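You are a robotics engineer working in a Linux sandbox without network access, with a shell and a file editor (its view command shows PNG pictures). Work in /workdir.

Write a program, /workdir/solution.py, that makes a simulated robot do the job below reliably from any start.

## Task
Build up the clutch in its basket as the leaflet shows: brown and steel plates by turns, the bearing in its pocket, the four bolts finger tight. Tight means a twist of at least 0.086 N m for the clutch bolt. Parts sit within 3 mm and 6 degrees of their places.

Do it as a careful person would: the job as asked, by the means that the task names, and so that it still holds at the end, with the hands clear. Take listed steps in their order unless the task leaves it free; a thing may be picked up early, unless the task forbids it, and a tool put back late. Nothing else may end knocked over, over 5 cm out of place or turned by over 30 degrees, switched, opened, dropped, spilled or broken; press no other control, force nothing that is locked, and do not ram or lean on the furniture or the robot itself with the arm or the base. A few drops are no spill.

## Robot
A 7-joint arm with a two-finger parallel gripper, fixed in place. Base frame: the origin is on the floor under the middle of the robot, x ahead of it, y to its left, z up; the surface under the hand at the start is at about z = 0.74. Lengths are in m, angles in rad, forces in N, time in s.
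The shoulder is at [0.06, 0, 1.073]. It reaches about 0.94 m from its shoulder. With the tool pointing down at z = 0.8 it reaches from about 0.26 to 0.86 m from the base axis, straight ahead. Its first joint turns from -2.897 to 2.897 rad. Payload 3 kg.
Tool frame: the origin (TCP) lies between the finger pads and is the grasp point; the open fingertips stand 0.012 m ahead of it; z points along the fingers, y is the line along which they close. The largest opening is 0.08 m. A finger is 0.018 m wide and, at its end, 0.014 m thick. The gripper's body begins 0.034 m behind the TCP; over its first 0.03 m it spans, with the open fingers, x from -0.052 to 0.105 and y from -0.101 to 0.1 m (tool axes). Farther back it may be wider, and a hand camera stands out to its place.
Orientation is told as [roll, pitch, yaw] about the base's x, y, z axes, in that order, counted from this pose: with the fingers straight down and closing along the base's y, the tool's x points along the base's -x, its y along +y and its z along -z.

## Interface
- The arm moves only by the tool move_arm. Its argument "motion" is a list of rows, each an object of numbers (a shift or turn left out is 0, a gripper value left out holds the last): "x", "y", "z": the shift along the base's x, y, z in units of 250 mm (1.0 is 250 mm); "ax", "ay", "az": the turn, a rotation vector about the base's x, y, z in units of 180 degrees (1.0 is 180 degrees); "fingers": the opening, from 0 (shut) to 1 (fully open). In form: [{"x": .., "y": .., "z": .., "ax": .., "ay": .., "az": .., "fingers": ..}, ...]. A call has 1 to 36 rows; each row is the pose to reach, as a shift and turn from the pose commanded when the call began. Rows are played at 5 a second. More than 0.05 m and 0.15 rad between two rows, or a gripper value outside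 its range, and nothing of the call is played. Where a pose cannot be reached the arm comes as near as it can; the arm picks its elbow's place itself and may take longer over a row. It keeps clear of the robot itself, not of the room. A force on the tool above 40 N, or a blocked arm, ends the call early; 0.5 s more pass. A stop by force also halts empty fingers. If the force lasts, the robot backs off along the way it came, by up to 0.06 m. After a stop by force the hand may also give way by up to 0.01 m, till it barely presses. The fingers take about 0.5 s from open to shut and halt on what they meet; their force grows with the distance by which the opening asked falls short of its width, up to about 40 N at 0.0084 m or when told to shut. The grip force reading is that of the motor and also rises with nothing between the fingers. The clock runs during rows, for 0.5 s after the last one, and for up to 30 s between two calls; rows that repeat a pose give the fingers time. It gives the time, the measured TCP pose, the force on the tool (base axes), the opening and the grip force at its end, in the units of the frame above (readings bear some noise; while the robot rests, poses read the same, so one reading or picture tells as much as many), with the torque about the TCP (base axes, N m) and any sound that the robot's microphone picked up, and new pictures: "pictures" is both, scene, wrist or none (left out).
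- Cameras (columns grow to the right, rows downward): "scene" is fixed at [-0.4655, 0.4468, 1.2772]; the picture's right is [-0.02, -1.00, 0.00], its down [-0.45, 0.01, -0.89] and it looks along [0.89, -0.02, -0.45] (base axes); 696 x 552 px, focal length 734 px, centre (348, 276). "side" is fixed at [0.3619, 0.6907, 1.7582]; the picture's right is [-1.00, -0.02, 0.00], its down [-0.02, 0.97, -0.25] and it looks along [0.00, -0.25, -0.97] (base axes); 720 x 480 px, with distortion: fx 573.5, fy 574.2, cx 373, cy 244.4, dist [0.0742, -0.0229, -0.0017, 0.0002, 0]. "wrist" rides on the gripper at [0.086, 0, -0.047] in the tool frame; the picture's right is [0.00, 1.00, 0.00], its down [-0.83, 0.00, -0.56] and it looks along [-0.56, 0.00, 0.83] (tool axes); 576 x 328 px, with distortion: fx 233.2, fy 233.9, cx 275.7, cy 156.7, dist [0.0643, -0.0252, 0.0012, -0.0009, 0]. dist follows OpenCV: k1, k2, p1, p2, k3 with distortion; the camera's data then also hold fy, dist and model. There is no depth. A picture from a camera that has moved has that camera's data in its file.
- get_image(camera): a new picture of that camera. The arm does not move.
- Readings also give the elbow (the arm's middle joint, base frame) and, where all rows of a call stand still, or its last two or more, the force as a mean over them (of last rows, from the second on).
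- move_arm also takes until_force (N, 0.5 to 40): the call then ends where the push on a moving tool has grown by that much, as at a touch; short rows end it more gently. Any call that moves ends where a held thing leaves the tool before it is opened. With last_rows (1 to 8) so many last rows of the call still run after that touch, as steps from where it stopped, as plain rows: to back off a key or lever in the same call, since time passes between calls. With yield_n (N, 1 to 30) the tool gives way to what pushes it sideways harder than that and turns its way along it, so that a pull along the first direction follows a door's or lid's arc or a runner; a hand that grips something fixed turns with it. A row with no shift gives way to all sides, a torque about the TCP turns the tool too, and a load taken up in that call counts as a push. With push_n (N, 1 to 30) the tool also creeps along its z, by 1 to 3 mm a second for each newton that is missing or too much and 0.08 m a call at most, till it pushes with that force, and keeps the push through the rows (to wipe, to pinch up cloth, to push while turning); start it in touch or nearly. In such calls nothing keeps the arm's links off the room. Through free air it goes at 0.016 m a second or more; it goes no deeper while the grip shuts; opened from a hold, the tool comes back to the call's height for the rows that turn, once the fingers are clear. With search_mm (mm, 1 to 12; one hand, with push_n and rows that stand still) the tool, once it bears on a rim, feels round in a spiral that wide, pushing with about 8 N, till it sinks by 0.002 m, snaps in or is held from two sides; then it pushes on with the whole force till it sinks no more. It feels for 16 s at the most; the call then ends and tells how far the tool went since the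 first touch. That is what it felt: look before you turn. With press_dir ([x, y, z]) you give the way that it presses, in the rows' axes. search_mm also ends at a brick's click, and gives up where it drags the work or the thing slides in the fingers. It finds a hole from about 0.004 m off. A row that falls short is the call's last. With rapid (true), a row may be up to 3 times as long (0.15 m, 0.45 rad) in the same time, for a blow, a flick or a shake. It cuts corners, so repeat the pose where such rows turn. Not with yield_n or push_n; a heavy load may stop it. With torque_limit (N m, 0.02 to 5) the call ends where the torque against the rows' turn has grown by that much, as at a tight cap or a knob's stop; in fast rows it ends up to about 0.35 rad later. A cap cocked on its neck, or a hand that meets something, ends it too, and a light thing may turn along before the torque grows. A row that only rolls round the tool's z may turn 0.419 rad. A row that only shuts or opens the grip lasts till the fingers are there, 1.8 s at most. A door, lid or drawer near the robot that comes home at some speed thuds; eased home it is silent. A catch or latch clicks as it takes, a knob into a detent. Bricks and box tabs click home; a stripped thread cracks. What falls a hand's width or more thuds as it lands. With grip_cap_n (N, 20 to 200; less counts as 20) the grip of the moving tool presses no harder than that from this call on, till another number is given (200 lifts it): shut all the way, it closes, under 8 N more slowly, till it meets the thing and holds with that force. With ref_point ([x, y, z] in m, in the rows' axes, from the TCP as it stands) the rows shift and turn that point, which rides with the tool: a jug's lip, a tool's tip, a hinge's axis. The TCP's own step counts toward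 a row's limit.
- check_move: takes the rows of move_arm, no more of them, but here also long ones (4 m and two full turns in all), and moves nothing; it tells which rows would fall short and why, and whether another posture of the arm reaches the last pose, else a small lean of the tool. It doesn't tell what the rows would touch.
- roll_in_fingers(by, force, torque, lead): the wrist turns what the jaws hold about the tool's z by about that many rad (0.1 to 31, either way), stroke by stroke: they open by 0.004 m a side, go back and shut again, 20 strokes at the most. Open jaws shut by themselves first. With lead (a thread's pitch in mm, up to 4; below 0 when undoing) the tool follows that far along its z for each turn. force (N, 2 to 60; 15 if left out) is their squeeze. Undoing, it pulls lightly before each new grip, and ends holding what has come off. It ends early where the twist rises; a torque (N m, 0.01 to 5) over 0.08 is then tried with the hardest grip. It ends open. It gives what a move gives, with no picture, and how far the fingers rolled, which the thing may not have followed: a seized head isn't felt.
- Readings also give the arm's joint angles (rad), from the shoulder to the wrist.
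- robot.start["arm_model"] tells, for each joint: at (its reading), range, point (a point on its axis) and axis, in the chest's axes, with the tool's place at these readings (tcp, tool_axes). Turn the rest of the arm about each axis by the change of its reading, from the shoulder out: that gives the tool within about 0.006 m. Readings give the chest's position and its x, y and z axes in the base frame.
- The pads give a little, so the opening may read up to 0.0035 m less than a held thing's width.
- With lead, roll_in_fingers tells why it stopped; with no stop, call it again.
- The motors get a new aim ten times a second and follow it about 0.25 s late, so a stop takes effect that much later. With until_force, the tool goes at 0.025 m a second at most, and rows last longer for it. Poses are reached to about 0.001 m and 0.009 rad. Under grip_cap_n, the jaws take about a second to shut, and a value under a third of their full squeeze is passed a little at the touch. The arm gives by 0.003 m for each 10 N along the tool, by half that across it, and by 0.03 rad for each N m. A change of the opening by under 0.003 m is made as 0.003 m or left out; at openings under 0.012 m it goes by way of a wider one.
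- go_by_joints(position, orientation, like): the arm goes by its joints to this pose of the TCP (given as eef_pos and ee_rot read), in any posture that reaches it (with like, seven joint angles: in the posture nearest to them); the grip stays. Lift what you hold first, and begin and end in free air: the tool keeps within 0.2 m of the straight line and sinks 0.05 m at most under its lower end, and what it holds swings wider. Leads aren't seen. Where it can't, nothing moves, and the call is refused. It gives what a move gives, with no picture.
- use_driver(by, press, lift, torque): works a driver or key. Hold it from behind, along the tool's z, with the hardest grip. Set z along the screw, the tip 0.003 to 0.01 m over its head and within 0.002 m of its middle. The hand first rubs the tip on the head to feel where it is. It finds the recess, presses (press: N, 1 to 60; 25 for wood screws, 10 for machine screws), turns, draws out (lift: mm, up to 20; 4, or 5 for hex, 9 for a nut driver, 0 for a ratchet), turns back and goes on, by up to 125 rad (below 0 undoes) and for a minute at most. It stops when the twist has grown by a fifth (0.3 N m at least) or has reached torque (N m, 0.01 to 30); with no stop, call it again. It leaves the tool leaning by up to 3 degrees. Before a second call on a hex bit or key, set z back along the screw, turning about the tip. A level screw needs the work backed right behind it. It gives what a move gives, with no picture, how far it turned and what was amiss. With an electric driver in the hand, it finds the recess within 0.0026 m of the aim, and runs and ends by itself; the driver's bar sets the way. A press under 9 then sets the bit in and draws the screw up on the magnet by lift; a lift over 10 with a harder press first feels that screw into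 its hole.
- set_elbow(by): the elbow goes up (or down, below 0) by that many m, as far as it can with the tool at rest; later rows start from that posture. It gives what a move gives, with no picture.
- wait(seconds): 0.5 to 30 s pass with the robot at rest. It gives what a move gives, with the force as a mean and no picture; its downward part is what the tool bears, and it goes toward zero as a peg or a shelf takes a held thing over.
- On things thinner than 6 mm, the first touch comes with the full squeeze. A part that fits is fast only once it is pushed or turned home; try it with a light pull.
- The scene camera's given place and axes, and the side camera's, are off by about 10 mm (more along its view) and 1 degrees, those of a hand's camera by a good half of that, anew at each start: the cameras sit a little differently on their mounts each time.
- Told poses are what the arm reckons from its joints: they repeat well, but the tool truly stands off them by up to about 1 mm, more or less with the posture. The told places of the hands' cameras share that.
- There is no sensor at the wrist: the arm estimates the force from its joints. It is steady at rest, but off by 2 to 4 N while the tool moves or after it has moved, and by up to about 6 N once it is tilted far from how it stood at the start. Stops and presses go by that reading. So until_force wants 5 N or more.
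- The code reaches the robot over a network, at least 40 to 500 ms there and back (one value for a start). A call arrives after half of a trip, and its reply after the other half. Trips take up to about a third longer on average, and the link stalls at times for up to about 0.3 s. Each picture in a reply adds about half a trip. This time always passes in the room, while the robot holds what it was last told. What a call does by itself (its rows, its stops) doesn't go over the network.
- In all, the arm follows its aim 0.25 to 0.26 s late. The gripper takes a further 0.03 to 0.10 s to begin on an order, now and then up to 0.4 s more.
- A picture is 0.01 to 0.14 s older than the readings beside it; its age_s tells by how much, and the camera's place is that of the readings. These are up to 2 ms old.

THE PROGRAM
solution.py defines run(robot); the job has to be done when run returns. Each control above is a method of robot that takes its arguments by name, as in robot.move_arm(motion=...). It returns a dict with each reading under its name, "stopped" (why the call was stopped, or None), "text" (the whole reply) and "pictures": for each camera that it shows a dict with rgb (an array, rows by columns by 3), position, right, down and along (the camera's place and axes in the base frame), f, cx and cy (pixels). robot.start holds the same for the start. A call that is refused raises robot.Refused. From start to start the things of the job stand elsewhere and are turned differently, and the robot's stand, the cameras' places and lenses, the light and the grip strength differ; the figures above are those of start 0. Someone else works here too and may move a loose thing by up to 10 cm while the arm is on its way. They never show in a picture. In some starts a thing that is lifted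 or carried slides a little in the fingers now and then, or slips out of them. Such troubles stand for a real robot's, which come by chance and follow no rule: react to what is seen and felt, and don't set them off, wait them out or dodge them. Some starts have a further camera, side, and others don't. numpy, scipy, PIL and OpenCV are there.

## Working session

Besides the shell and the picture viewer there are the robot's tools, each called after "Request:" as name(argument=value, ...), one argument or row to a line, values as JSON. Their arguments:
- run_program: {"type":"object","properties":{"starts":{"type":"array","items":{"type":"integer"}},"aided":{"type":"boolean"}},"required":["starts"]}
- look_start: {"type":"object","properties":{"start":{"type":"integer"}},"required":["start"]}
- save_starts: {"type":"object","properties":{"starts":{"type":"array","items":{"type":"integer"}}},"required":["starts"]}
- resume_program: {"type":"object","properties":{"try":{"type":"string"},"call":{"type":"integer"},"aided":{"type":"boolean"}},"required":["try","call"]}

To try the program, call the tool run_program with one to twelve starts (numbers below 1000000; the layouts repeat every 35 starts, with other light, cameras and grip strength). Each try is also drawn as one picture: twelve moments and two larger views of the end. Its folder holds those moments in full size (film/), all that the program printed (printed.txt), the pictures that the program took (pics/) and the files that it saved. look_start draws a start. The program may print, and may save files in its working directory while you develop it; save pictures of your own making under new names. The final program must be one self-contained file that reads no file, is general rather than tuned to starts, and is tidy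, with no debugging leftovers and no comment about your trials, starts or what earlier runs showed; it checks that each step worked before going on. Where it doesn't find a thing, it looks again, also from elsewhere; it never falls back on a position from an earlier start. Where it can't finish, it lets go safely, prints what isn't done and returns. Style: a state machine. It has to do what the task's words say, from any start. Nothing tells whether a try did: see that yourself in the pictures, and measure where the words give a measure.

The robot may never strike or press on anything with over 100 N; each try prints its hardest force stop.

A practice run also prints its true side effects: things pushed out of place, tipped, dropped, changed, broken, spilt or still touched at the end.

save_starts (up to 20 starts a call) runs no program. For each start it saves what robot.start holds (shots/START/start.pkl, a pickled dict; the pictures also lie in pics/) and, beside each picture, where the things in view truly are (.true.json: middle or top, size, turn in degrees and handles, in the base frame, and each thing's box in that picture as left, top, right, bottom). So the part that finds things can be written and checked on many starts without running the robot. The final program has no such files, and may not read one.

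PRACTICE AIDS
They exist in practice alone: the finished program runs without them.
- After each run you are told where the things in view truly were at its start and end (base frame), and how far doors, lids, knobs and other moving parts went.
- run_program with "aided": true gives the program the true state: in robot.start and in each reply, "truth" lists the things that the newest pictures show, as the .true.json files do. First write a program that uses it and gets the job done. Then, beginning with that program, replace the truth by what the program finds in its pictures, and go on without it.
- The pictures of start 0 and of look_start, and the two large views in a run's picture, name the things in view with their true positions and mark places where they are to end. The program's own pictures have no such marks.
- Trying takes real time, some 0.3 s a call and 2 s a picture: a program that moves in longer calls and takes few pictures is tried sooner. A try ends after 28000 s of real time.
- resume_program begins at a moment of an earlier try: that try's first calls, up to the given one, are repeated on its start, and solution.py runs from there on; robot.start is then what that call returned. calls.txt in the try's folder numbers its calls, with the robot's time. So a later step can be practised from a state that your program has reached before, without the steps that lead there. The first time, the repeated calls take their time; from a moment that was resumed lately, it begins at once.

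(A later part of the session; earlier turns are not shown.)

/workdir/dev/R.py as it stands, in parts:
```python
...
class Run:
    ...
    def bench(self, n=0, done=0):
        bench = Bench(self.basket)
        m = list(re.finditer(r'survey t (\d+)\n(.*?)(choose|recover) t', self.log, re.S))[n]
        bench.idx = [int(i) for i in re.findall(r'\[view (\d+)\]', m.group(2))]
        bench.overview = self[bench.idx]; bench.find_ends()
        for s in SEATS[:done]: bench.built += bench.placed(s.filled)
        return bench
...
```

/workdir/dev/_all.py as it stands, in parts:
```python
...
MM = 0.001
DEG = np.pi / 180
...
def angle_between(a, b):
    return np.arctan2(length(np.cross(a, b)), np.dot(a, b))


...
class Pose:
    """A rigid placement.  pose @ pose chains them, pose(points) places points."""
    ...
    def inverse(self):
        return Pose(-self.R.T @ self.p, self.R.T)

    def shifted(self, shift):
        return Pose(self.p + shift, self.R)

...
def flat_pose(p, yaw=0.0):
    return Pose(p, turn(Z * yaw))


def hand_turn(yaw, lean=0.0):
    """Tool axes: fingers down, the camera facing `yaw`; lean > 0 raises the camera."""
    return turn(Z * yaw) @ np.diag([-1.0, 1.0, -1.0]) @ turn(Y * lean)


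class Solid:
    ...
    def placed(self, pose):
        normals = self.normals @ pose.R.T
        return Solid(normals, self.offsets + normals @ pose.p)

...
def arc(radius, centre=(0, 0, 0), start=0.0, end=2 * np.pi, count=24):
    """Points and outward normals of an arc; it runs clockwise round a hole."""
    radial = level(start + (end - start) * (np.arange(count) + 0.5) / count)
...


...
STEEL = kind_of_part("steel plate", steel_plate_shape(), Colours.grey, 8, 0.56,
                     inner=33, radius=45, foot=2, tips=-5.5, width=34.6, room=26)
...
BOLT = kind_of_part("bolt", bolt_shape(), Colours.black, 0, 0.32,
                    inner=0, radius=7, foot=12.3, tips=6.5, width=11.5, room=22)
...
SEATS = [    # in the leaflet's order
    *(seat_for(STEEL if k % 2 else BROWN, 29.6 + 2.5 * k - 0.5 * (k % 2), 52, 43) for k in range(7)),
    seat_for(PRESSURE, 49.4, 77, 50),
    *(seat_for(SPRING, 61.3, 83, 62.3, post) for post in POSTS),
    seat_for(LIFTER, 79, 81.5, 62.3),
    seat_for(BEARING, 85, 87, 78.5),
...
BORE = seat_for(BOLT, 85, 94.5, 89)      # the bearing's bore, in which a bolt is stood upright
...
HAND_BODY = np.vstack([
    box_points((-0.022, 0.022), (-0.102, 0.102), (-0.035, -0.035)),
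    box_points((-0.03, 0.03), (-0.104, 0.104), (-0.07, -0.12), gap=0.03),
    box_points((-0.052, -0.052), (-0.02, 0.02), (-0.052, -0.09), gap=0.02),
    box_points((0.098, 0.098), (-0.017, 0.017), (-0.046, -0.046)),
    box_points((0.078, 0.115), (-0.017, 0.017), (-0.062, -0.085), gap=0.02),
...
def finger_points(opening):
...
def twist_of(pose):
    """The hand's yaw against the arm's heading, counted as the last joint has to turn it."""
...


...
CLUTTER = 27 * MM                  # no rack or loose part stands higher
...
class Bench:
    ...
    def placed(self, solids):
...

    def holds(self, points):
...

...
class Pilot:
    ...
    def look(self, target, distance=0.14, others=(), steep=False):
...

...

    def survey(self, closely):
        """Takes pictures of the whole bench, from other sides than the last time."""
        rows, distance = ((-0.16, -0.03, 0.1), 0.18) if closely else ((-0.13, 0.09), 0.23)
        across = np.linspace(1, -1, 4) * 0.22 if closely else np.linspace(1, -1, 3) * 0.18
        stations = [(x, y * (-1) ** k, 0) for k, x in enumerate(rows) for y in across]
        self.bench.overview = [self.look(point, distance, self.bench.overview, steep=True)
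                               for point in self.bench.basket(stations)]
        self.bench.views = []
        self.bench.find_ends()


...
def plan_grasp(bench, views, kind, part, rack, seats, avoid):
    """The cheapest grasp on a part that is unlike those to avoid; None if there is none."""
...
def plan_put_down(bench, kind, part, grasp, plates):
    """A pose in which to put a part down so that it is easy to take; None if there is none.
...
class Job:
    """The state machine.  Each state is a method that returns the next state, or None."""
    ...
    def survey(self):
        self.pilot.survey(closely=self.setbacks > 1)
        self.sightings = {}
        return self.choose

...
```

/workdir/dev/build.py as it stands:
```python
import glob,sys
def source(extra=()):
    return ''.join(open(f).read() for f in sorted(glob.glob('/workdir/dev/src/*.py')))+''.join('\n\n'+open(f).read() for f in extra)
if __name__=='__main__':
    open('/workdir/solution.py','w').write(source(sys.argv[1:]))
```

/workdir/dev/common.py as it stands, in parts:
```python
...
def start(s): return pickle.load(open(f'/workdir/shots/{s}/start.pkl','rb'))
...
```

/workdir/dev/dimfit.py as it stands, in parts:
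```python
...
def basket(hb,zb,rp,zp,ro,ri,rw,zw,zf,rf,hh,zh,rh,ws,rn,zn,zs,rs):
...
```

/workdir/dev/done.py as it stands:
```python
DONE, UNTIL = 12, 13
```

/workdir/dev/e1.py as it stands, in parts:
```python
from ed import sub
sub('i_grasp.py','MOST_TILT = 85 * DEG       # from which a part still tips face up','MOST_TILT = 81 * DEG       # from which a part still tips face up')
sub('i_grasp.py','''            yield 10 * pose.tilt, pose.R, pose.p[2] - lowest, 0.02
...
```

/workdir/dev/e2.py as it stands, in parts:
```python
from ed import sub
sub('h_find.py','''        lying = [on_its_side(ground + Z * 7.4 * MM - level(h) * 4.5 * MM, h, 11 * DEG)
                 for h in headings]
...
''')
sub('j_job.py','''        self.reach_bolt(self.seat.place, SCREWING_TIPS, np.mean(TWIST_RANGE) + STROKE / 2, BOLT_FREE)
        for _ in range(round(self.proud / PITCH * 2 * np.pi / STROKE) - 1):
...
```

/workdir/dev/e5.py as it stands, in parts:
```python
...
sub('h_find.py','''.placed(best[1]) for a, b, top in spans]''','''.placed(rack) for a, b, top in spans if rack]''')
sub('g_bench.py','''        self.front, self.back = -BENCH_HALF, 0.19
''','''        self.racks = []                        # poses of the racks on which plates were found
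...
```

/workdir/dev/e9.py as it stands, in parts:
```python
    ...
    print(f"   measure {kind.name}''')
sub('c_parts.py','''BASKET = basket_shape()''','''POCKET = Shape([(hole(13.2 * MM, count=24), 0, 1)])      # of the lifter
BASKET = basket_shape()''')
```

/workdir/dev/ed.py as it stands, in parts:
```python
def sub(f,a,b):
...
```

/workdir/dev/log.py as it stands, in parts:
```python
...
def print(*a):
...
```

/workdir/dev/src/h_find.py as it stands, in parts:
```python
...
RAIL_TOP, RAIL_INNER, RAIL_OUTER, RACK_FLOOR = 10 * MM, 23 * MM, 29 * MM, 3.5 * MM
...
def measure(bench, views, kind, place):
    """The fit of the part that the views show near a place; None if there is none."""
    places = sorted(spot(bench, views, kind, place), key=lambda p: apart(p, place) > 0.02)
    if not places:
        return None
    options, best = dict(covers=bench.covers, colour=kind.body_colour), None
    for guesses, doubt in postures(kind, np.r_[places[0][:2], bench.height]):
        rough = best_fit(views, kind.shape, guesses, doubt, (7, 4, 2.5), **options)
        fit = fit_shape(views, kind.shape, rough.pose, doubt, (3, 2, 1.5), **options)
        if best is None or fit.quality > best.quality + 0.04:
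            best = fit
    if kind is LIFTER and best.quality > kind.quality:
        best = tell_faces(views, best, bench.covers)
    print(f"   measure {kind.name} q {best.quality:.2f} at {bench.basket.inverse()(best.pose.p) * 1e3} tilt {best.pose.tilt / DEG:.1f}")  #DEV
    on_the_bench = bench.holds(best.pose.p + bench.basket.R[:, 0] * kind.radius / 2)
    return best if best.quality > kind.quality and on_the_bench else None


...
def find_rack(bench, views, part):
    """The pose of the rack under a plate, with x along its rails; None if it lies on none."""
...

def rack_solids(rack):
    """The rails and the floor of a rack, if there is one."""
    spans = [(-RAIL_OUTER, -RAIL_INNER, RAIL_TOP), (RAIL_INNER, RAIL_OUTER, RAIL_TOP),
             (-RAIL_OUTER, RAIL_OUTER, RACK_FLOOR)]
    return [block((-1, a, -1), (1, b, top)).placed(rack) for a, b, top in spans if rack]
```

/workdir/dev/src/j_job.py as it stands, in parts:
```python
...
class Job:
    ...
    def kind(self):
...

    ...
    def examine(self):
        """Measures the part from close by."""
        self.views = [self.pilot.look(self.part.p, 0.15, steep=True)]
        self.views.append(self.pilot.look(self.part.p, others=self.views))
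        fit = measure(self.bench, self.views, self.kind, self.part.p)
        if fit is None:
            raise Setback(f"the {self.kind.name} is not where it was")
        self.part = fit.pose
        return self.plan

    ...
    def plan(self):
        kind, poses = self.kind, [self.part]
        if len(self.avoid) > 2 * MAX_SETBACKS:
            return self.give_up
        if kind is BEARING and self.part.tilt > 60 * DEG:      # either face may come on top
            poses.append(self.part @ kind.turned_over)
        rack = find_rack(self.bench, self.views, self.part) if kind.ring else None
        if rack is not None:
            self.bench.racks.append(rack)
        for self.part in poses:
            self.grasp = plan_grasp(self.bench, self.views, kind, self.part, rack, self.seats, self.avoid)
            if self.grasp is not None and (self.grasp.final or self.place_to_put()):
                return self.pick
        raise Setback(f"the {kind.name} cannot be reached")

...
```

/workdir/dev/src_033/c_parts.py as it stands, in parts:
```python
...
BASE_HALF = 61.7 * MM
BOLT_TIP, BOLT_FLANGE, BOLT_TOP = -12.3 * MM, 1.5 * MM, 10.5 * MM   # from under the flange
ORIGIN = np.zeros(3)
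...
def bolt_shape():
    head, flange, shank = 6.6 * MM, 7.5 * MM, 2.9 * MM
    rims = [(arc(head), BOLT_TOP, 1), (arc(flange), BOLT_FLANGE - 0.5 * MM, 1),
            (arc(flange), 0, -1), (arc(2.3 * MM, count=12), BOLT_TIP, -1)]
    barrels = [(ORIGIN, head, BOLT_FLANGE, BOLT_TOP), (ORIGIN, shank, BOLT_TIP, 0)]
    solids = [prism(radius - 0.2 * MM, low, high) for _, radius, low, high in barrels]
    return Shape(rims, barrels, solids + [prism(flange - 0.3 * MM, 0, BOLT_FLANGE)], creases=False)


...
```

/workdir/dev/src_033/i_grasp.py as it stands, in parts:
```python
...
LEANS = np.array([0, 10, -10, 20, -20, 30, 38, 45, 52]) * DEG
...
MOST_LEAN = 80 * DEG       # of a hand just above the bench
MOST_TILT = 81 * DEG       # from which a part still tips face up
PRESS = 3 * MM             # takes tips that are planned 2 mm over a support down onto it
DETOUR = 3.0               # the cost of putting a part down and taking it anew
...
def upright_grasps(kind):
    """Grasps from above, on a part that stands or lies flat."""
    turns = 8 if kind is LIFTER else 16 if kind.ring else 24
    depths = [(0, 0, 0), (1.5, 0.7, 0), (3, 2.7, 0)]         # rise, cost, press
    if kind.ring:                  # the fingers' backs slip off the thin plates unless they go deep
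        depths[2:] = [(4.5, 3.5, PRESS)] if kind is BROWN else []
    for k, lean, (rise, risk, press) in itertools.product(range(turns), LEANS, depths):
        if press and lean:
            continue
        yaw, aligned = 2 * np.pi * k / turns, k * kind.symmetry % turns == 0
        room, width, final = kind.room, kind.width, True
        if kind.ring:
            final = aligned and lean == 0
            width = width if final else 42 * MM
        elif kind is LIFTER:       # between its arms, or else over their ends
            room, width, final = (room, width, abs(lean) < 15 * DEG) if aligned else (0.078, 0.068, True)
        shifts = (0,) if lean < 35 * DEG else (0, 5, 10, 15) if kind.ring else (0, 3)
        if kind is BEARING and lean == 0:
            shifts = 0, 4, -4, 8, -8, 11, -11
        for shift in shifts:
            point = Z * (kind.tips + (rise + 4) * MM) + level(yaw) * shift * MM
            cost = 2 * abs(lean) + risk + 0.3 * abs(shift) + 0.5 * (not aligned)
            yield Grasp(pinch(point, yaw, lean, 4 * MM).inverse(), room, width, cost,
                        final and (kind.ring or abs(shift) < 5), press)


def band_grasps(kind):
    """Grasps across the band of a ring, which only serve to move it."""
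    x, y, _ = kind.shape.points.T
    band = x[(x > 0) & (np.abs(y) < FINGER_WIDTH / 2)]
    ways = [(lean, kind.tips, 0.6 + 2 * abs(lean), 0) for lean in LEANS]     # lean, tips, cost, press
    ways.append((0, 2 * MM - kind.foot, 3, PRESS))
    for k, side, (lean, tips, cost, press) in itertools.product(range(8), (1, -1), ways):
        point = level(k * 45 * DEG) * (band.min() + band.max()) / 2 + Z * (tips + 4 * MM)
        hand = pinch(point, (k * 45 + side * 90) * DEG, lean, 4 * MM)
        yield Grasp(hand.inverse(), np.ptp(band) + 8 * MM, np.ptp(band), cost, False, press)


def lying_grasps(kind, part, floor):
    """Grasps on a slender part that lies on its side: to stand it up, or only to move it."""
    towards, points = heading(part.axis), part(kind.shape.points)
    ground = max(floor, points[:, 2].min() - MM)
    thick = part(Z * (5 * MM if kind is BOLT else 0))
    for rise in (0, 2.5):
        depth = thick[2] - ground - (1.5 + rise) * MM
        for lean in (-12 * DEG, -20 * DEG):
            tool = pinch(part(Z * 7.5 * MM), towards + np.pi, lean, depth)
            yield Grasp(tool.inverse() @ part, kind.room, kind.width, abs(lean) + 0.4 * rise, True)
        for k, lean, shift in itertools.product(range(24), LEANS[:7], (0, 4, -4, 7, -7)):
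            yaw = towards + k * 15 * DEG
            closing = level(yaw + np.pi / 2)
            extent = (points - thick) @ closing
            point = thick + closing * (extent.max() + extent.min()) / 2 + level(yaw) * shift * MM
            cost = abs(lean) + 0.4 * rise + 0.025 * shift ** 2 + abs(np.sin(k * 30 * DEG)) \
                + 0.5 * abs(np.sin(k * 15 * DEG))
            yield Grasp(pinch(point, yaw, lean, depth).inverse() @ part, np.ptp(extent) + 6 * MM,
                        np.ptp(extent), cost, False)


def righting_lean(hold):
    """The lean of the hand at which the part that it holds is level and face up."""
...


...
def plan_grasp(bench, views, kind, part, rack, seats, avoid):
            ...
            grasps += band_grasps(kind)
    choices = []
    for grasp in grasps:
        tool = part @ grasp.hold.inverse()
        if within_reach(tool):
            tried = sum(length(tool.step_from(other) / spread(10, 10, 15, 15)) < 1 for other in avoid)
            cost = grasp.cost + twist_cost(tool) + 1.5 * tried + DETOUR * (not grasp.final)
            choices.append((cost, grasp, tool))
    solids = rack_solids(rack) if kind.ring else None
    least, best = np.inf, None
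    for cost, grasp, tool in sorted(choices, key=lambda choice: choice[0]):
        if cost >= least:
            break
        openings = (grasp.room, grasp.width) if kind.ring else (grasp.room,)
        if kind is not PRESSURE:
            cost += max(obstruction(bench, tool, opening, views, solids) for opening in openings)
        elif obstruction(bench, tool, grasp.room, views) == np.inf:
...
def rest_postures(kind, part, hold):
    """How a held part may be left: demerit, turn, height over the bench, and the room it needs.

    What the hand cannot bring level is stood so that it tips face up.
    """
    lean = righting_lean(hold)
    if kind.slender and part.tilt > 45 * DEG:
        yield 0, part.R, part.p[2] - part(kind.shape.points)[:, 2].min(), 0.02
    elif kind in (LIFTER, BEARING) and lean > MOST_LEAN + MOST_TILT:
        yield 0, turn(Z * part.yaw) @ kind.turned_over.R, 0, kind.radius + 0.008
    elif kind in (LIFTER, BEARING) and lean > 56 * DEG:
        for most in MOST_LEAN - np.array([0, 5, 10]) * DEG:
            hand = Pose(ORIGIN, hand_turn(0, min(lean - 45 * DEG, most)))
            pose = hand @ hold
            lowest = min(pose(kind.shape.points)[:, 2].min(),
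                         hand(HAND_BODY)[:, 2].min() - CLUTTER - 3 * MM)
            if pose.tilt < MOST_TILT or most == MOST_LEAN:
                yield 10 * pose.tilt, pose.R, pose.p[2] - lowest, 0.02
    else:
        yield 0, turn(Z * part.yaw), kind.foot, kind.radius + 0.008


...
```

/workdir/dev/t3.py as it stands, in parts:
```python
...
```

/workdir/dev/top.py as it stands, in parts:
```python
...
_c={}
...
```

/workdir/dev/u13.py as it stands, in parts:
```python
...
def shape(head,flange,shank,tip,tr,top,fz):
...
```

```bash
cd /workdir/dev; grep -n 'BOLT_TIP' src/*.py; cat press.py; cat > e3.py <<'EOF'
from ed import sub
sub('c_parts.py','BOLT_TIP, BOLT_FLANGE, BOLT_TOP = -12.3 * MM,','BOLT_TIP, BOLT_FLANGE, BOLT_TOP = -11.4 * MM,')
sub('c_parts.py','6.6 * MM, 7.5 * MM, 2.9 * MM','6.6 * MM, 7.5 * MM, 2.6 * MM')
sub('c_parts.py','arc(2.3 * MM, count=12)','arc(2 * MM, count=12)')
sub('j_job.py','''        self.views.append(self.pilot.look(self.part.p, others=self.views))
        fit = measure(''','''        for _ in range(2 if self.kind is BOLT else 1):
            self.views.append(self.pilot.look(self.part.p, others=self.views))
        fit = measure(''')
sub('j_job.py','''        rack = find_rack(self.bench, self.views, self.part) if kind.ring else None
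        if rack is not None:
            self.bench.racks.append(rack)
''','''        if kind.ring:
            rack = find_rack(self.bench, self.views, self.part)
            self.bench.racks += [] if rack is None else [rack]
        else:
            rack = known_rack(self.bench, self.part)
''')
sub('h_find.py','''def rack_solids(rack):''','''def known_rack(bench, part):
    """The rack into which a small part has fallen; None if it is in none."""
    within = [0.07, RAIL_INNER, 2 * RAIL_TOP]
    return next((rack for rack in bench.racks if all(np.abs(rack.inverse()(part.p)) < within)), None)


def rack_solids(rack):''')
sub('i_grasp.py','solids = rack_solids(rack) if kind.ring else None','solids = rack_solids(rack) if kind.ring or rack else None')
sub('i_grasp.py','''    ways.append((0, 2 * MM - kind.foot, 3, PRESS))
''','''    ways += [(lean, 2 * MM - kind.foot, 3 + 6 * abs(lean), PRESS) for lean in LEANS[:7]]
''')
sub('i_grasp.py','''    lean = righting_lean(hold)
    if kind.slender and part.tilt > 45 * DEG:
''','''    def hanging(lean):
        hand = Pose(ORIGIN, hand_turn(0, lean))
        pose = hand @ hold
        lowest = min(pose(kind.shape.points)[:, 2].min(), hand(HAND_BODY)[:, 2].min() - CLUTTER - 3 * MM)
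        return 10 * pose.tilt, pose.R, pose.p[2] - lowest, 0.02

    lean = righting_lean(hold)
    if kind is BOLT and part.tilt > 150 * DEG:      # off its head, to fall on its side
        yield hanging(lean - 120 * DEG)
    elif kind.slender and part.tilt > 45 * DEG:
''')
sub('i_grasp.py','''        for most in MOST_LEAN - np.array([0, 5, 10]) * DEG:
            hand = Pose(ORIGIN, hand_turn(0, min(lean - 45 * DEG, most)))
            pose = hand @ hold
            lowest = min(pose(kind.shape.points)[:, 2].min(),
                         hand(HAND_BODY)[:, 2].min() - CLUTTER - 3 * MM)
            if pose.tilt < MOST_TILT or most == MOST_LEAN:
                yield 10 * pose.tilt, pose.R, pose.p[2] - lowest, 0.02
''','''        for most in MOST_LEAN - np.array([0, 5, 10]) * DEG:
            if lean - most <= MOST_TILT:
                yield hanging(min(lean - 45 * DEG, most))
''')
sub('i_grasp.py','''        for lean in (-12 * DEG, -20 * DEG):
''','''        for lean in (-12 * DEG, -20 * DEG) if part.tilt < 150 * DEG else ():
''')
EOF
python3 e3.py; python3 build.py; timeout 560 python3 u11.py '033_*'
```

```text
src/c_parts.py:9:BOLT_TIP, BOLT_FLANGE, BOLT_TOP = -12.3 * MM, 1.5 * MM, 10.5 * MM   # from under the flange
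src/c_parts.py:72:            (arc(flange), 0, -1), (arc(2.3 * MM, count=12), BOLT_TIP, -1)]
src/c_parts.py:73:    barrels = [(ORIGIN, head, BOLT_FLANGE, BOLT_TOP), (ORIGIN, shank, BOLT_TIP, 0)]
# test: every steel plate and the second brown one is first put on the bare bench (if there is room)
_pick = Job.pick
MOVED = set()
def pick(self):
    nxt = _pick(self)
    key = len(self.todo)
    if (self.kind is STEEL or key == 16) and key not in MOVED and self.grasp.final:
        MOVED.add(key)
        c = [(d + twist_cost(p @ self.grasp.hold.inverse()) + 5 * apart(p.p, self.part.p), k, p) for k, (d, p) in enumerate(places_on_bench(self.bench, self.kind, self.part, self.grasp.hold)) if within_reach(p @ self.grasp.hold.inverse())]
        if c:
            print('   TEST bare bench')
            self.place_to_put = lambda: (delattr(self, 'place_to_put'), min(c)[2])[1]
            return self.put_down
    return nxt
Job.pick = pick
_choose = Job.choose
def choose(self):
    if len(SEATS) - len(self.todo) >= 7: return self.finish
    return _choose(self)
Job.choose = choose
MAX_SETBACKS = 5
start16 [188, 189] was 0.63 [-125.86 -147.23    7.99] 108.3 now 0.61 [-125.9 -147.3    7.4] 101 [(array([-125.5, -145.7,    8. ]), 101)]
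start16 [224, 225] was 0.45 [  62.72 -144.76    6.71] 107.0 now 0.46 [  62.7 -145.6    7.4] 101 []
start16 [227, 228] was 0.58 [-125.68 -146.43    8.15] 107.7 now 0.54 [-125.8 -146.4    7.4] 101 []
start16 [236, 237] was 0.57 [ 146.71 -110.27    6.93] 110.1 now 0.60 [ 147.  -110.6    7.4] 101 []
start16 [239, 240] was 0.55 [-150.99 -120.77    8.78] 108.5 now 0.49 [-151.  -121.     7.4] 101 []
start17 [217, 218] was 0.60 [-61.01 -76.42   7.67] 107.1 now 0.58 [-61.3 -76.4   7.4] 101 [(array([-61.9, -76.2,   8.2]), 100)]
start17 [238, 239] was 0.55 [-57.08 143.99   7.41] 107.6 now 0.54 [-56.9 143.6   7.4] 101 [(array([-56.6, 143. ,   8.2]), 100)]
start17 [241, 242] was 0.64 [-67.33 137.77   7.5 ] 106.9 now 0.63 [-67.7 137.9   7.4] 101 [(array([-68.7, 138. ,   8.2]), 100)]
start17 [258, 259] was 0.66 [-115.35  174.76    8.5 ] 107.8 now 0.69 [-115.3  174.9    8.2] 103 []
start17 [276, 277] was 0.43 [-55.76 138.37   7.41] 101.0 now 0.54 [-55.4 137.8   8.5] 101 [(array([-55.2, 137.4,   8.2]), 101)]
start19 [235, 236] was 0.57 [-136.03 -108.18    7.48] 106.8 now 0.60 [-136.3 -108.     7.4] 101 [(array([-136.8, -108.3,    7.8]), 100)]
start19 [238, 239] was 0.68 [-78.89 137.     7.06] 106.9 now 0.67 [-79.3 137.2   7.4] 101 [(array([-79.9, 137.7,   7.8]), 100)]
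start19 [282, 283] was 0.46 [ 72.18 -65.12   7.08] 90.2 now 0.49 [ 72.1 -64.6   7.4] 101 []
start20 [254, 255] was 0.48 [-155.78 -136.34    6.  ] 94.6 now 0.53 [-156.  -136.3    7.1] 96 []
start20 [287, 288] was 0.64 [-153.68 -135.7     7.38] 107.9 now 0.64 [-154.  -135.4    7.4] 101 [(array([-154.7, -134.7,    7.8]), 100)]
start20 [290, 291] was 0.46 [-152.31 -136.26    7.26] 92.2 now 0.46 [-152.6 -135.6    7.4] 101 [(array([-154. , -135.4,    7.8]), 100)]
start20 [296, 297] was 0.59 [-100.99 -110.56    6.68] 105.3 now 0.58 [-101.4 -109.9    7.4] 101 [(array([-101.6, -110.1,    7.8]), 100)]
start21 [280, 281] was 0.49 [-182.31 -110.23    6.22] 95.4 now 0.49 [-182.6 -110.3    7.4] 101 [(array([-182.5, -109.8,    6.7]), 100)]
start21 [289, 290] was 0.58 [-123.23 -106.57    7.23] 106.8 now 0.60 [-122.9 -106.4    7.4] 101 [(array([-123.1, -105.4,    6.7]), 100)]
start21 [326, 327] was 0.42 [ -78.09 -155.55    7.42] 101.0 now 0.53 [ -77.8 -155.9    8.4] 102 [(array([ -77. , -154. ,    6.7]), 100)]
start22 [205, 206] was 0.63 [-66.73 122.22   7.1 ] 105.7 now 0.59 [-67.2 122.3   7.4] 101 [(array([-68.2, 122.8,   7.5]), 100)]
start22 [217, 218] was 0.49 [-120.66 -144.27    8.71] 114.9 now 0.49 [-120.6 -144.3    7.4] 101 [(array([-120.6, -143.9,    7.5]), 100)]
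start22 [240, 241] was 0.53 [-168.64  164.56    6.6 ] 109.1 now 0.54 [-168.7  163.9    7.4] 101 [(array([-168.7,  163.6,    7.5]), 100)]
start22 [243, 244] was 0.65 [-73.79 131.51   7.88] 105.3 now 0.63 [-74.  131.7   7.4] 101 [(array([-74.6, 132. ,   7.5]), 100)]
start22 [257, 258] was 0.43 [ -53.03 -157.11    7.39] 101.0 now 0.48 [ -52.8 -157.8    9.5] 112 []
start22 [260, 261] was 0.66 [-123.14 -110.8     7.84] 106.5 now 0.63 [-123.  -110.6    7.4] 101 []
start22 [269, 270] was 0.23 [-94.69 235.83   7.4 ] 101.0 now 0.32 [-99.1 232.    9.6] 81 [(array([-100.2,  232.3,    8.5]), 76)]
start22 [277, 278] was 0.26 [-99.72 231.07   7.4 ] 101.0 now 0.37 [-99.5 231.8   8.8] 81 [(array([-100.2,  232.3,    8.5]), 76)]
start22 [291, 292] was 0.15 [205.06 294.09   7.4 ] 101.0 NONE []
start25 [251, 252] was 0.57 [-149.68 -128.99    7.74] 107.9 now 0.55 [-149.5 -128.3    9.5] 113 [(array([-149.1, -127.8,    8. ]), 101)]
start25 [269, 270] was 0.17 [-44.06 -50.34   7.4 ] 101.0 NONE []
start25 [298, 299] was 0.58 [ 156.34 -120.31    9.67] 118.7 now 0.59 [ 156.1 -119.9    7.4] 101 []
start25 [307, 308] was 0.47 [-226.79 -129.27    7.35] 107.1 now 0.43 [-226.8 -129.6    7.4] 101 []
start25 [310, 311] was 0.61 [-153.2  -136.31    8.29] 108.4 now 0.66 [-153.1 -136.     9.3] 112 []
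start25 [387, 388] was 0.38 [-116.42  -93.89   15.29] 0.4 now 0.51 [-116.6  -93.3   10.9] 180 [(array([-115.9,  -91.7,   11. ]), 180)]
79 [0.51 0.54]
```

```bash
cd /workdir/dev; cat > u14.py <<'EOF'
import re,glob,numpy as np
seen=set()
for f in sorted(glob.glob('/workdir/runs/0[23]*/log.txt')):
    s=open(f).read(); name=f.split('/')[-2]
    for m in re.finditer(r'Setback: the (.*?) is not (where it was|under the hand)',s):
        pre=s[:m.start()]
        if 'DROP' in pre[-30000:] or 'left the tool' in pre[-6000:]: continue
        kind=m.group(1); before=[np.array(list(map(float,x[1].split()))) for x in re.findall(r'measure %s q ([\d.]+) at \[(.*?)\]'%kind,pre) if float(x[0])>.4]
        post=s[m.end():]; k=re.search(r'examine t',post); post=post[:k.start()] if k else post
        after=[np.array(list(map(float,x[1].split()))) for x in re.findall(r'measure %s q ([\d.]+) at \[(.*?)\]'%kind,post) if float(x[0])>(.4 if kind=='bolt' else .55)]
        new=[a for a in after if all(np.linalg.norm(a[:2]-b[:2])>8 for b in before)]
        if (name[4:],kind) in seen: continue
        seen.add((name[4:],kind))
        print(name,kind,m.group(2)[:5],[a.round().astype(int).tolist() for a in new[:2]],'last',before[-1].round().astype(int).tolist() if before else '')
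EOF
python3 u14.py
```

```text
021_start3 bolt where [] last [35, -139, 7]
026_start36 brown plate where [[-108, 225, 13]] last [121, 222, 14]
026_start39 brown plate where [] last [-145, 222, 14]
026_start44 steel plate where [] last [-149, 219, 12]
026_start47 brown plate where [[82, -197, 13]] last [-157, -204, 10]
026_start53 brown plate where [[-3, -228, 13]] last [-11, -230, 13]
026_start59 steel plate where [] last [-146, 222, 12]
026_start62 brown plate where [] last [-146, 222, 13]
027_start44 brown plate where [[-109, -111, 17]] last [184, 202, 9]
027_start44 bearing under [[-199, -150, 10]] last [-205, -85, 10]
027_start47 steel plate where [[-58, -176, 9]] last [170, -164, 7]
027_start47 spring where [[-141, -89, 12]] last [-71, -82, 12]
027_start59 lifter plate where [[-37, 114, 6]] last [-113, 117, 12]
027_start62 bearing where [] last [239, -134, 16]
028_start73 bolt where [[-7, -93, 7]] last [129, 88, 8]
028_start76 bolt where [[89, -73, 7]] last [78, 127, 7]
028_start78 bolt where [[-52, -171, 7], [-52, -171, 7]] last [90, -120, 14]
028_start81 steel plate where [[-3, -239, 11]] last [-3, -257, 11]
028_start83 lifter plate where [] last [-161, 125, 12]
029_start17 steel plate under [[179, -245, 7], [179, -245, 7]] last [143, -233, 11]
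029_start22 spring where [[157, 2, 12]] last [-116, -162, 12]
033_start22 bolt where [[-98, 234, 8]] last [-122, -115, 7]
```

```bash
cd /workdir/dev; cat > e4.py <<'EOF'
from ed import sub
sub('g_bench.py','''    def survey(self, closely):
        """Takes pictures of the whole bench, from other sides than the last time."""
        rows, distance = ((-0.16, -0.03, 0.1), 0.18) if closely else ((-0.13, 0.09), 0.23)
''','''    def survey(self, closely, places):
        """Takes pictures of the whole bench and of some places, from other sides than before."""
        rows, distance = ((-0.16, -0.02, 0.12), 0.18) if closely else ((-0.13, 0.09), 0.23)
''')
sub('g_bench.py','''                               for point in self.bench.basket(stations)]''','''                               for point in [*self.bench.basket(stations), *places]]''')
sub('j_job.py','''self.pilot.survey(closely=self.setbacks > 1)''','''self.pilot.survey(self.setbacks > 1, [self.part.p] if self.part else [])''')
EOF
python3 e4.py; cat > u15.py <<'EOF'
from R import *
import _all,time
out=[]
_all.print=lambda a:out.append(a) if 'grasp' in a else None
r=Run('033_start23'); b=r.bench(0,5); print(b.back)
m=list(re.finditer(r'examine t \d+\n((?:   .*\n)*)', r.log))[-1]; idx=[int(i) for i in re.findall(r'\[view (\d+)\]',m.group(1))]; V=r[idx]
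f=measure(b,V,STEEL,r.basket(np.array([219,-247,2])*MM)); b.views=V
for dx,dy in ((0,0),(15,0),(25,0),(35,-10),(-20,0),(-20,100),(-20,200),(-20,450)):
    p=f.pose.shifted(r.basket.R@[dx*MM,dy*MM,0]); t=time.time()
    g=plan_grasp(b,V,STEEL,p,None,SEATS[5:6],[]); print(dx,dy,g and out[-1],g and g.press,'%.1f'%(time.time()-t))
r=Run('033_start25'); b=r.bench(-1,17); V=r[[387,388]]; f=measure(b,V,BOLT,r.basket(np.array([-117,-93,10])*MM)); b.views=V
g=plan_grasp(b,V,BOLT,f.pose,None,[SEATS[17],BORE],[]); print(out[-1]); q=plan_put_down(b,BOLT,f.pose,g,[]); h=q@g.hold.inverse()
print(r.basket.inverse()(q.p)*1e3,q.tilt/DEG,angle_between(h.axis,-Z)/DEG,twist_of(h)/DEG,(h(finger_points(.022))[:,2].min()-b.height)*1e3,(q(BOLT.shape.points)[:,2].min()-b.height)*1e3)
r=Run('033_start22'); b=r.bench(-1,17); V=r[[277,278]]; f=measure(b,V,BOLT,r.basket(np.array([-100,232,10])*MM)); b.views=V
b.racks=[r.basket@flat_pose(np.array(list(map(float,p.split())))*MM,float(y)*DEG) for p,y in re.findall(r'rack [\d.]+ at \[(.*?)\] yaw (-?\d+)',r.log)]
print([(r.basket.inverse()(k.p)*1e3).round() for k in b.racks]); k=known_rack(b,f.pose); print(k)
for rack in (k,None):
    g=plan_grasp(b,V,BOLT,f.pose,rack,[SEATS[17],BORE],[]); print(out[-1])
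EOF
timeout 560 python3 u15.py
```

```text
0.246
0 0    grasp cost 7.07 own 4.05 final False twist 35 lean 10 r 770 yaw 21 room 23 obstruction 0.00 tips 1.7 0.003 0.3
15 0    grasp cost 10.70 own 6.98 final False twist 174 lean 38 r 802 yaw 156 room 23 obstruction 0.00 tips 1.4 0.003 0.4
25 0 None None 0.3
35 -10 None None 0.3
-20 0    grasp cost 6.02 own 3.00 final False twist 35 lean 0 r 752 yaw 22 room 23 obstruction 0.00 tips 1.7 0.003 0.4
-20 100    grasp cost 6.03 own 3.00 final False twist 27 lean 0 r 735 yaw 22 room 23 obstruction 0.00 tips 1.7 0.003 0.5
-20 200    grasp cost 6.04 own 3.00 final False twist 20 lean 0 r 732 yaw 22 room 23 obstruction 0.00 tips 1.7 0.003 0.5
-20 450    grasp cost 6.08 own 3.00 final False twist 1 lean 0 r 781 yaw 22 room 23 obstruction 0.00 tips 1.7 0.003 0.4
   grasp cost 3.01 own 0.00 final False twist 53 lean 0 r 539 yaw 41 room 21 obstruction 0.00 tips 1.5
[-153.   -135.     48.21] 119.99999999999999 60.36206670069242 76.79578180458837 35.72509724708362 37.2579888664345
[array([-147.,   -2.,    0.]), array([-120., -227.,    0.]), array([-57., 222.,   0.]), array([ -99., -227.,    0.]), array([-131.,  222.,    0.]), array([  61., -227.,    0.]), array([  17., -227.,    0.]), array([ 46., 222.,   0.])]
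<_all.Pose object at 0x7f19f29c6330>
   grasp cost 8.06 own 1.57 final False twist 43 lean 10 r 613 yaw 86 room 21 obstruction 3.49 tips 4.5
   grasp cost 14.18 own 0.67 final False twist 133 lean 10 r 612 yaw 176 room 29 obstruction 10.35 tips 2.0
```

```bash
cd /workdir/dev; cat > e5.py <<'EOF'
from ed import sub
sub('i_grasp.py','''    for rise in (0, 2.5):
        depth''','''    upside_down = part.tilt > UPSIDE_DOWN
    for rise in (0, 2.5):
        depth''')
sub('i_grasp.py','''        for lean in (-12 * DEG, -20 * DEG) if part.tilt < 150 * DEG else ():
''','''        for lean in () if upside_down else (-12 * DEG, -20 * DEG):
''')
sub('i_grasp.py','''        for k, lean, shift in itertools.product(range(24), LEANS[:7], (0, 4, -4, 7, -7)):
''','''        leans = [-20 * DEG] if upside_down else LEANS[:7]
        for k, lean, shift in itertools.product(range(24), leans, (0, 4, -4, 7, -7)):
''')
sub('i_grasp.py','''    if kind is BOLT and part.tilt > 150 * DEG:      # off its head, to fall on its side
        yield hanging(lean - 120 * DEG)
''','''    if kind is BOLT and part.tilt > UPSIDE_DOWN:      # off its head, to fall on its side
        yield hanging(lean - 125 * DEG)
''')
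sub('i_grasp.py','''PRESS = 3 * MM ''','''UPSIDE_DOWN = 150 * DEG
PRESS = 3 * MM ''')
EOF
python3 e5.py; timeout 560 python3 u15.py | tail -6 | head -2
cat > resume.py <<'EOF'
_run = run
def run(robot):
    r = robot.wait(seconds=0.5)
    r['pictures'] = robot.get_image(camera='wrist')['pictures']
    class R:
        start = r
        def __getattr__(self, k): return getattr(robot, k)
    _init, _find = Job.__init__, Job.find_basket
    def init(self, robot):
        _init(self, robot); self.todo = self.todo[DONE:UNTIL]
    def find_basket(self):
        nxt = _find(self)
        for s in SEATS[:DONE]: self.bench.built += self.bench.placed(s.filled)
        self.bench.racks = [self.bench.basket @ flat_pose([x * MM, y * MM, 0]) for x, y in RACKS]
        return nxt
    Job.__init__, Job.find_basket = init, find_basket
    _run(R())
EOF
grep -n 'DROP bolt' -A12 /workdir/runs/033_start25/log.txt | grep 'search_basket\|\[t ' | cut -c1-100 | tail -8; grep -n ' 160[0-9]\.' /workdir/runs/033_start25/calls.txt; grep -n ' 179[0-9]\.' /workdir/runs/033_start22/calls.txt;  grep ' 26[0-9]\.' /workdir/runs/033_start23/calls.txt; echo "DONE, UNTIL, RACKS = 5, 99, []" > done.py; python3 build.py log.py done.py resume.py
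```

```text
   grasp cost 3.36 own 0.35 final False twist 53 lean 20 r 539 yaw 41 room 21 obstruction 0.00 tips 1.5
[-153.   -135.     14.17] 125.00000000000001 35.36206670069241 61.68981627316213 2.6931666518565933 2.750079863706789
1224-   [t 1500.9 real 1178 n9 p [561.3 439.9 868.5] err [-0.5  0.1 -0.1 -5.9  2.2 -2.5] F [1.3, 1.3
1290-   [t 1598.9 real 1253 n2 p [537.5 325.7 831.5] err [0. 0. 0. 0. 0. 0.] F [2.6, -1.5, -1.5, 0.0
1291-   [t 1600.1 real 1254 n3 p [537.9 325.7 846.2] err [ 0.4  0.  -0.3  0.   0.   0. ] F [2.3, -0.
1292-search_basket t 1600
1293-   [t 1602.9 real 1255 n10 p [518.1 430.5 873.7] err [ 0.2  0.4  0.1  4.2 -0.1 -2.6] F [1.8, 0.
1295-   [t 1607.3 real 1257 n17 p [542.5 435.5 873.3] err [ 0.5  0.2 -0.3  0.   0.   1.6] F [0.1, -0
1297-   [t 1611.7 real 1259 n17 p [536.8 459.2 873.9] err [-0.1 -0.1  0.3  1.4 -1.4  0. ] F [0.8, -0
1299-   [t 1615.1 real 1262 n12 p [492.8 449.3 867.9] err [-0.2 -0.3 -0.7  6.   1.9  3.9] F [-1.2, 1
1000:1000 1600.1 s move_arm
1001:1001 1600.3 s check_move
1002:1002 1602.9 s move_arm
1003:1003 1603.0 s get_image
1004:1004 1603.3 s check_move
1005:1005 1607.3 s move_arm
1006:1006 1607.4 s get_image
1007:1007 1607.7 s check_move
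898:898 1790.5 s move_arm
899:899 1792.4 s wait
900:900 1793.9 s move_arm
901:901 1795.4 s move_arm
902:902 1795.9 s check_move
903:903 1798.8 s move_arm
904:904 1799.3 s get_image
156 261.1 s move_arm
157 261.2 s get_image
158 264.3 s wait
159 265.5 s move_arm
160 265.7 s check_move
```

Request:
resume_program(
  try="033_start23",
  call=159,
  aided=true,
)

```text
start 23: the program ran to its end; ended at 1171 s after 662 calls; force stops 0; side effects: none; picture: runs/034_start23/film.png
truly, at the start (base frame, m): friction plate middle [0.325, 0.298, 0.752], turned -52.0 degrees; steel plate middle [0.483, 0.149, 0.751], turned -42.0 degrees; friction plate middle [0.166, 0.468, 0.752], turned -46.0 degrees; steel plate middle [0.566, 0.235, 0.751], turned -48.0 degrees; friction plate middle [0.255, 0.559, 0.752], turned -45.0 degrees; steel plate middle [0.686, 0.371, 0.748], turned -26.0 degrees; friction plate middle [0.398, 0.615, 0.748], turned -48.0 degrees; pressure plate middle [0.557, 0.5, 0.749], turned -44.0 degrees; clutch spring middle [0.464, 0.55, 0.752], turned -101.0 degrees; clutch spring middle [0.446, 0.226, 0.752], turned 44.0 degrees; clutch spring middle [0.332, 0.498, 0.752], turned -175.0 degrees; clutch spring middle [0.434, 0.528, 0.752], turned 53.0 degrees; lifter plate middle [0.207, 0.352, 0.749], turned -40.0 degrees; release bearing middle [0.373, 0.19, 0.745], turned -132.0 degrees; clutch bolt middle [0.417, 0.265, 0.748], turned 108.0 degrees; clutch bolt middle [0.449, 0.346, 0.749], turned -36.0 degrees
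truly, at the end (base frame, m): friction plate middle [0.421, 0.411, 0.767], turned 45.0 degrees; steel plate middle [0.421, 0.411, 0.77], turned -45.0 degrees; friction plate middle [0.421, 0.412, 0.773], turned -45.0 degrees; steel plate middle [0.421, 0.411, 0.775], turned -45.0 degrees; friction plate middle [0.421, 0.412, 0.778], turned -45.0 degrees; steel plate middle [0.75, 0.391, 0.741], turned -23.0 degrees; friction plate middle [0.398, 0.615, 0.748], turned -48.0 degrees; pressure plate middle [0.557, 0.5, 0.749], turned -44.0 degrees; clutch spring middle [0.464, 0.55, 0.752], turned -101.0 degrees; clutch spring middle [0.446, 0.226, 0.752], turned 44.0 degrees; clutch spring middle [0.332, 0.498, 0.752], turned -175.0 degrees; clutch spring middle [0.434, 0.528, 0.752], turned 53.0 degrees; lifter plate middle [0.207, 0.352, 0.749], turned -40.0 degrees; release bearing middle [0.373, 0.19, 0.745], turned -132.0 degrees; clutch bolt middle [0.417, 0.265, 0.748], turned 108.0 degrees; clutch bolt middle [0.449, 0.346, 0.749], turned -36.0 degrees
Setback: the steel plate is not where it was (t 326)
Setback: no steel plate is in sight (t 358)
Setback: no steel plate is in sight (t 433)
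Setback: no steel plate is in sight (t 510)
Setback: no steel plate is in sight (t 588)
Setback: no steel plate is in sight (t 666)
Setback: the steel plate is not where it was (t 758)
Setback: no steel plate is in sight (t 805)
Setback: the steel plate is not where it was (t 894)
Setback: no steel plate is in sight (t 941)
Setback: no steel plate is in sight (t 1012)
Setback: no steel plate is in sight (t 1088)
Setback: no steel plate is in sight (t 1166)
Not done: (t 1171)
```

```bash
cd /workdir/dev; grep 'measure\|Setback\|survey\|view' /workdir/runs/034_start23/log.txt | sed 's/  */ /g' | tr '\n' ' ' | sed 's/\[view /#/g; s/measure steel plate//g' | cut -c1-2600; echo; timeout 300 python3 top.py 034_start23:0 034_start23:1 034_start23:2
```

```text
 #0]  #1]  #2]  #3]  #4]  #5]  #6] survey t 293  #7]  #8]  #9]  #10]  #11]  #12]   q 0.84 at [ 219.45 -246.28 2.28] tilt 0.0   q 0.46 at [160.1 -32.91 4.7 ] tilt 0.4   q 0.11 at [ 154.53 -285.34 11.97] tilt 0.0  #13]  #14]   q 0.84 at [ 219.79 -246.24 2.2 ] tilt 0.1 Setback: the steel plate is not where it was survey t 330  #15]  #16]  #17]  #18]  #19]  #20]  #21]   q 0.75 at [ 220.13 -246.33 1.39] tilt 0.3   q 0.43 at [159.73 -33.01 5.07] tilt 0.1   q 0.75 at [ 220.13 -246.33 1.4 ] tilt 0.3 Setback: no steel plate is in sight  #22]  #23]  #24]  #25]  #26] survey t 382  #27]  #28]  #29]  #30]  #31]  #32]  #33]  #34]  #35]  #36]  #37]  #38]  #39]   q 0.80 at [ 219.61 -245.86 2.14] tilt 0.0   q 0.43 at [159.7 -32.38 5.25] tilt 0.4 Setback: no steel plate is in sight  #40]  #41]  #42]  #43]  #44] survey t 461  #45]  #46]  #47]  #48]  #49]  #50]  #51]  #52]  #53]  #54]  #55]  #56]  #57]   q 0.85 at [ 219.81 -246.24 2.23] tilt 0.3   q 0.41 at [160.32 -32.8 4.39] tilt 0.4   q 0.85 at [ 219.81 -246.24 2.23] tilt 0.3 Setback: no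 steel plate is in sight  #58]  #59]  #60]  #61]  #62] survey t 536  #63]  #64]  #65]  #66]  #67]  #68]  #69]  #70]  #71]  #72]  #73]  #74]  #75]   q 0.81 at [ 219.62 -245.94 2.16] tilt 0.1   q 0.39 at [159.84 -32.42 5.02] tilt 0.6 Setback: no steel plate is in sight  #76]  #77]  #78]  #79]  #80] survey t 617  #81]  #82]  #83]  #84]  #85]  #86]  #87]  #88]  #89]  #90]  #91]  #92]  #93]   q 0.83 at [ 219.78 -246.19 1.83] tilt 0.5   q 0.43 at [160.29 -32.81 4.78] tilt 0.3 Setback: no steel plate is in sight  #94]  #95]  #96]  #97]  #98] survey t 690  #99]  #100]  #101]  #102]  #103]  #104]  #105]  #106]  #107]  #108]  #109]  #110]  #111]   q 0.78 at [ 219.31 -246.07 2.76] tilt 0.3   q 0.41 at [159.82 -32.31 4.85] tilt 0.5   q 0.10 at [215.66 168.6 12.01] tilt 0.1  #112]  #113]   q 0.85 at [ 219.58 -246.06 1.98] tilt 0.0 Setback: the steel plate is not where it was survey t 762  #114]  #115]  #116]  #117]  #118]  #119]  #120]  #121]  #122]  #123]  #124]  #125]  #126]   q 0.83 at [ 219.8 -246.31 2.1 ] tilt 0.3   q 0.44 at [159.87 -33.24 5.12] tilt 0.1   q 0.83 at [ 219.8 -246.31 2.1 ] tilt 0.3 Setback: no steel plate is in sight  #127]  #128]  #129]  #130]  #131] survey t 831  #132]  #133]  #134]  #135]  #136]  #137]  #138]  #139]  #140]  #141]  #142]  #143]  #144]   q 0.78 at [ 219.2 -246.05 2.87] tilt 0.5   q 0.43 at [159.81 -32.28 4.94] tilt 0.4   q 0.11 at [215.39 168.69 12.23] tilt 0.1  #145]  #146]   q 0.83 at [ 219.75 -246.08 1.75] tilt 0.2 Setback: the steel plate is not where it was survey t 897  #147]  #148]  #149]  #150]  #151]  #1

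034_start23:0 [7, 8, 9, 10, 11, 12]
034_start23:1 [15, 16, 17, 18, 19, 20, 21]
034_start23:2 [27, 28, 29, 30, 31, 32, 33, 34, 35, 36, 37, 38, 39]
```

View /workdir/v/a.png

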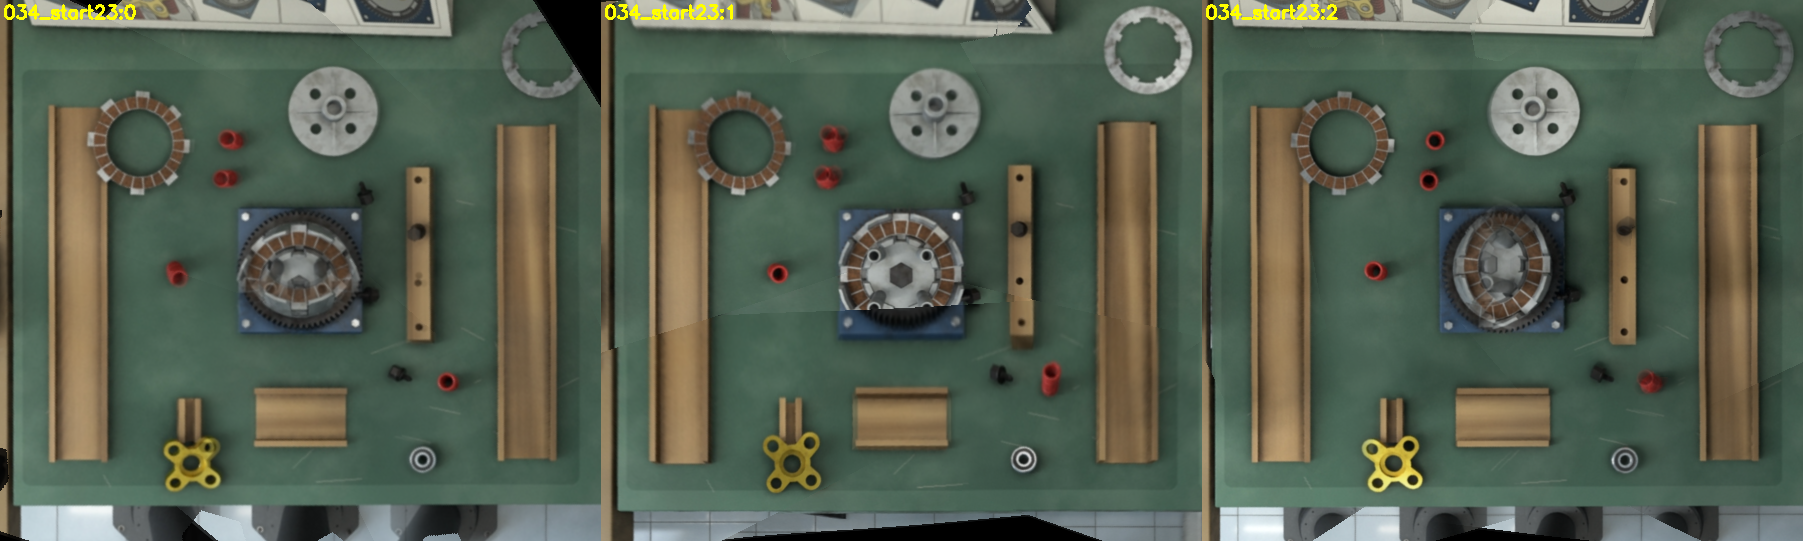

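```bash
cd /workdir/dev; cat > e6.py <<'EOF'
from ed import sub
sub('h_find.py','''    on_the_bench = bench.holds(best.pose.p + bench.basket.R[:, 0] * kind.radius / 2)
    return best if best.quality > kind.quality and on_the_bench else None
''','''    behind = best.pose.p + bench.basket.R[:, 0] * min(kind.radius / 2, 7 * MM)
    return best if best.quality > kind.quality and bench.holds(best.pose.p) & bench.holds(behind) else None
''')
EOF
python3 e6.py; python3 build.py log.py done.py resume.py
```

```text
(no output)
```

Request:
resume_program(
  try="033_start23",
  call=159,
  aided=true,
)

```text
start 23: the program ran to its end; ended at 1160 s after 587 calls; force stops 0; side effects: none; picture: runs/035_start23/film.png
truly, at the start (base frame, m): friction plate middle [0.325, 0.298, 0.752], turned -52.0 degrees; steel plate middle [0.483, 0.149, 0.751], turned -42.0 degrees; friction plate middle [0.166, 0.468, 0.752], turned -46.0 degrees; steel plate middle [0.566, 0.235, 0.751], turned -48.0 degrees; friction plate middle [0.255, 0.559, 0.752], turned -45.0 degrees; steel plate middle [0.686, 0.371, 0.748], turned -26.0 degrees; friction plate middle [0.398, 0.615, 0.748], turned -48.0 degrees; pressure plate middle [0.557, 0.5, 0.749], turned -44.0 degrees; clutch spring middle [0.464, 0.55, 0.752], turned -101.0 degrees; clutch spring middle [0.446, 0.226, 0.752], turned 44.0 degrees; clutch spring middle [0.332, 0.498, 0.752], turned -175.0 degrees; clutch spring middle [0.434, 0.528, 0.752], turned 53.0 degrees; lifter plate middle [0.207, 0.352, 0.749], turned -40.0 degrees; release bearing middle [0.373, 0.19, 0.745], turned -132.0 degrees; clutch bolt middle [0.417, 0.265, 0.748], turned 108.0 degrees; clutch bolt middle [0.449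, 0.346, 0.749], turned -36.0 degrees
truly, at the end (base frame, m): friction plate middle [0.421, 0.411, 0.767], turned 45.0 degrees; friction plate middle [0.421, 0.412, 0.773], turned -45.0 degrees; steel plate middle [0.421, 0.411, 0.775], turned -45.0 degrees; friction plate middle [0.421, 0.412, 0.778], turned -45.0 degrees; steel plate middle [0.75, 0.391, 0.741], turned -23.0 degrees; friction plate middle [0.398, 0.615, 0.748], turned -48.0 degrees; pressure plate middle [0.557, 0.5, 0.749], turned -44.0 degrees; clutch spring middle [0.464, 0.55, 0.752], turned -101.0 degrees; clutch spring middle [0.446, 0.226, 0.752], turned 44.0 degrees; clutch spring middle [0.332, 0.498, 0.752], turned -175.0 degrees; clutch spring middle [0.434, 0.528, 0.752], turned 53.0 degrees; lifter plate middle [0.207, 0.352, 0.749], turned -40.0 degrees; release bearing middle [0.373, 0.19, 0.745], turned -132.0 degrees; clutch bolt middle [0.417, 0.265, 0.748], turned 108.0 degrees; clutch bolt middle [0.449, 0.346, 0.749], turned -36.0 degrees; clutch bolt middle [0.534, 0.354, 0.755], turned -45.0 degrees
Setback: the steel plate cannot be reached (t 326)
Setback: the steel plate cannot be reached (t 375)
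Setback: the steel plate cannot be reached (t 445)
Setback: the steel plate cannot be reached (t 513)
Setback: the steel plate cannot be reached (t 585)
Setback: the steel plate cannot be reached (t 652)
Setback: the steel plate cannot be reached (t 723)
Setback: the steel plate cannot be reached (t 790)
Setback: the steel plate cannot be reached (t 864)
Setback: the steel plate cannot be reached (t 933)
Setback: the steel plate cannot be reached (t 1007)
Setback: the steel plate cannot be reached (t 1075)
Setback: the steel plate cannot be reached (t 1151)
Not done: (t 1160)
```

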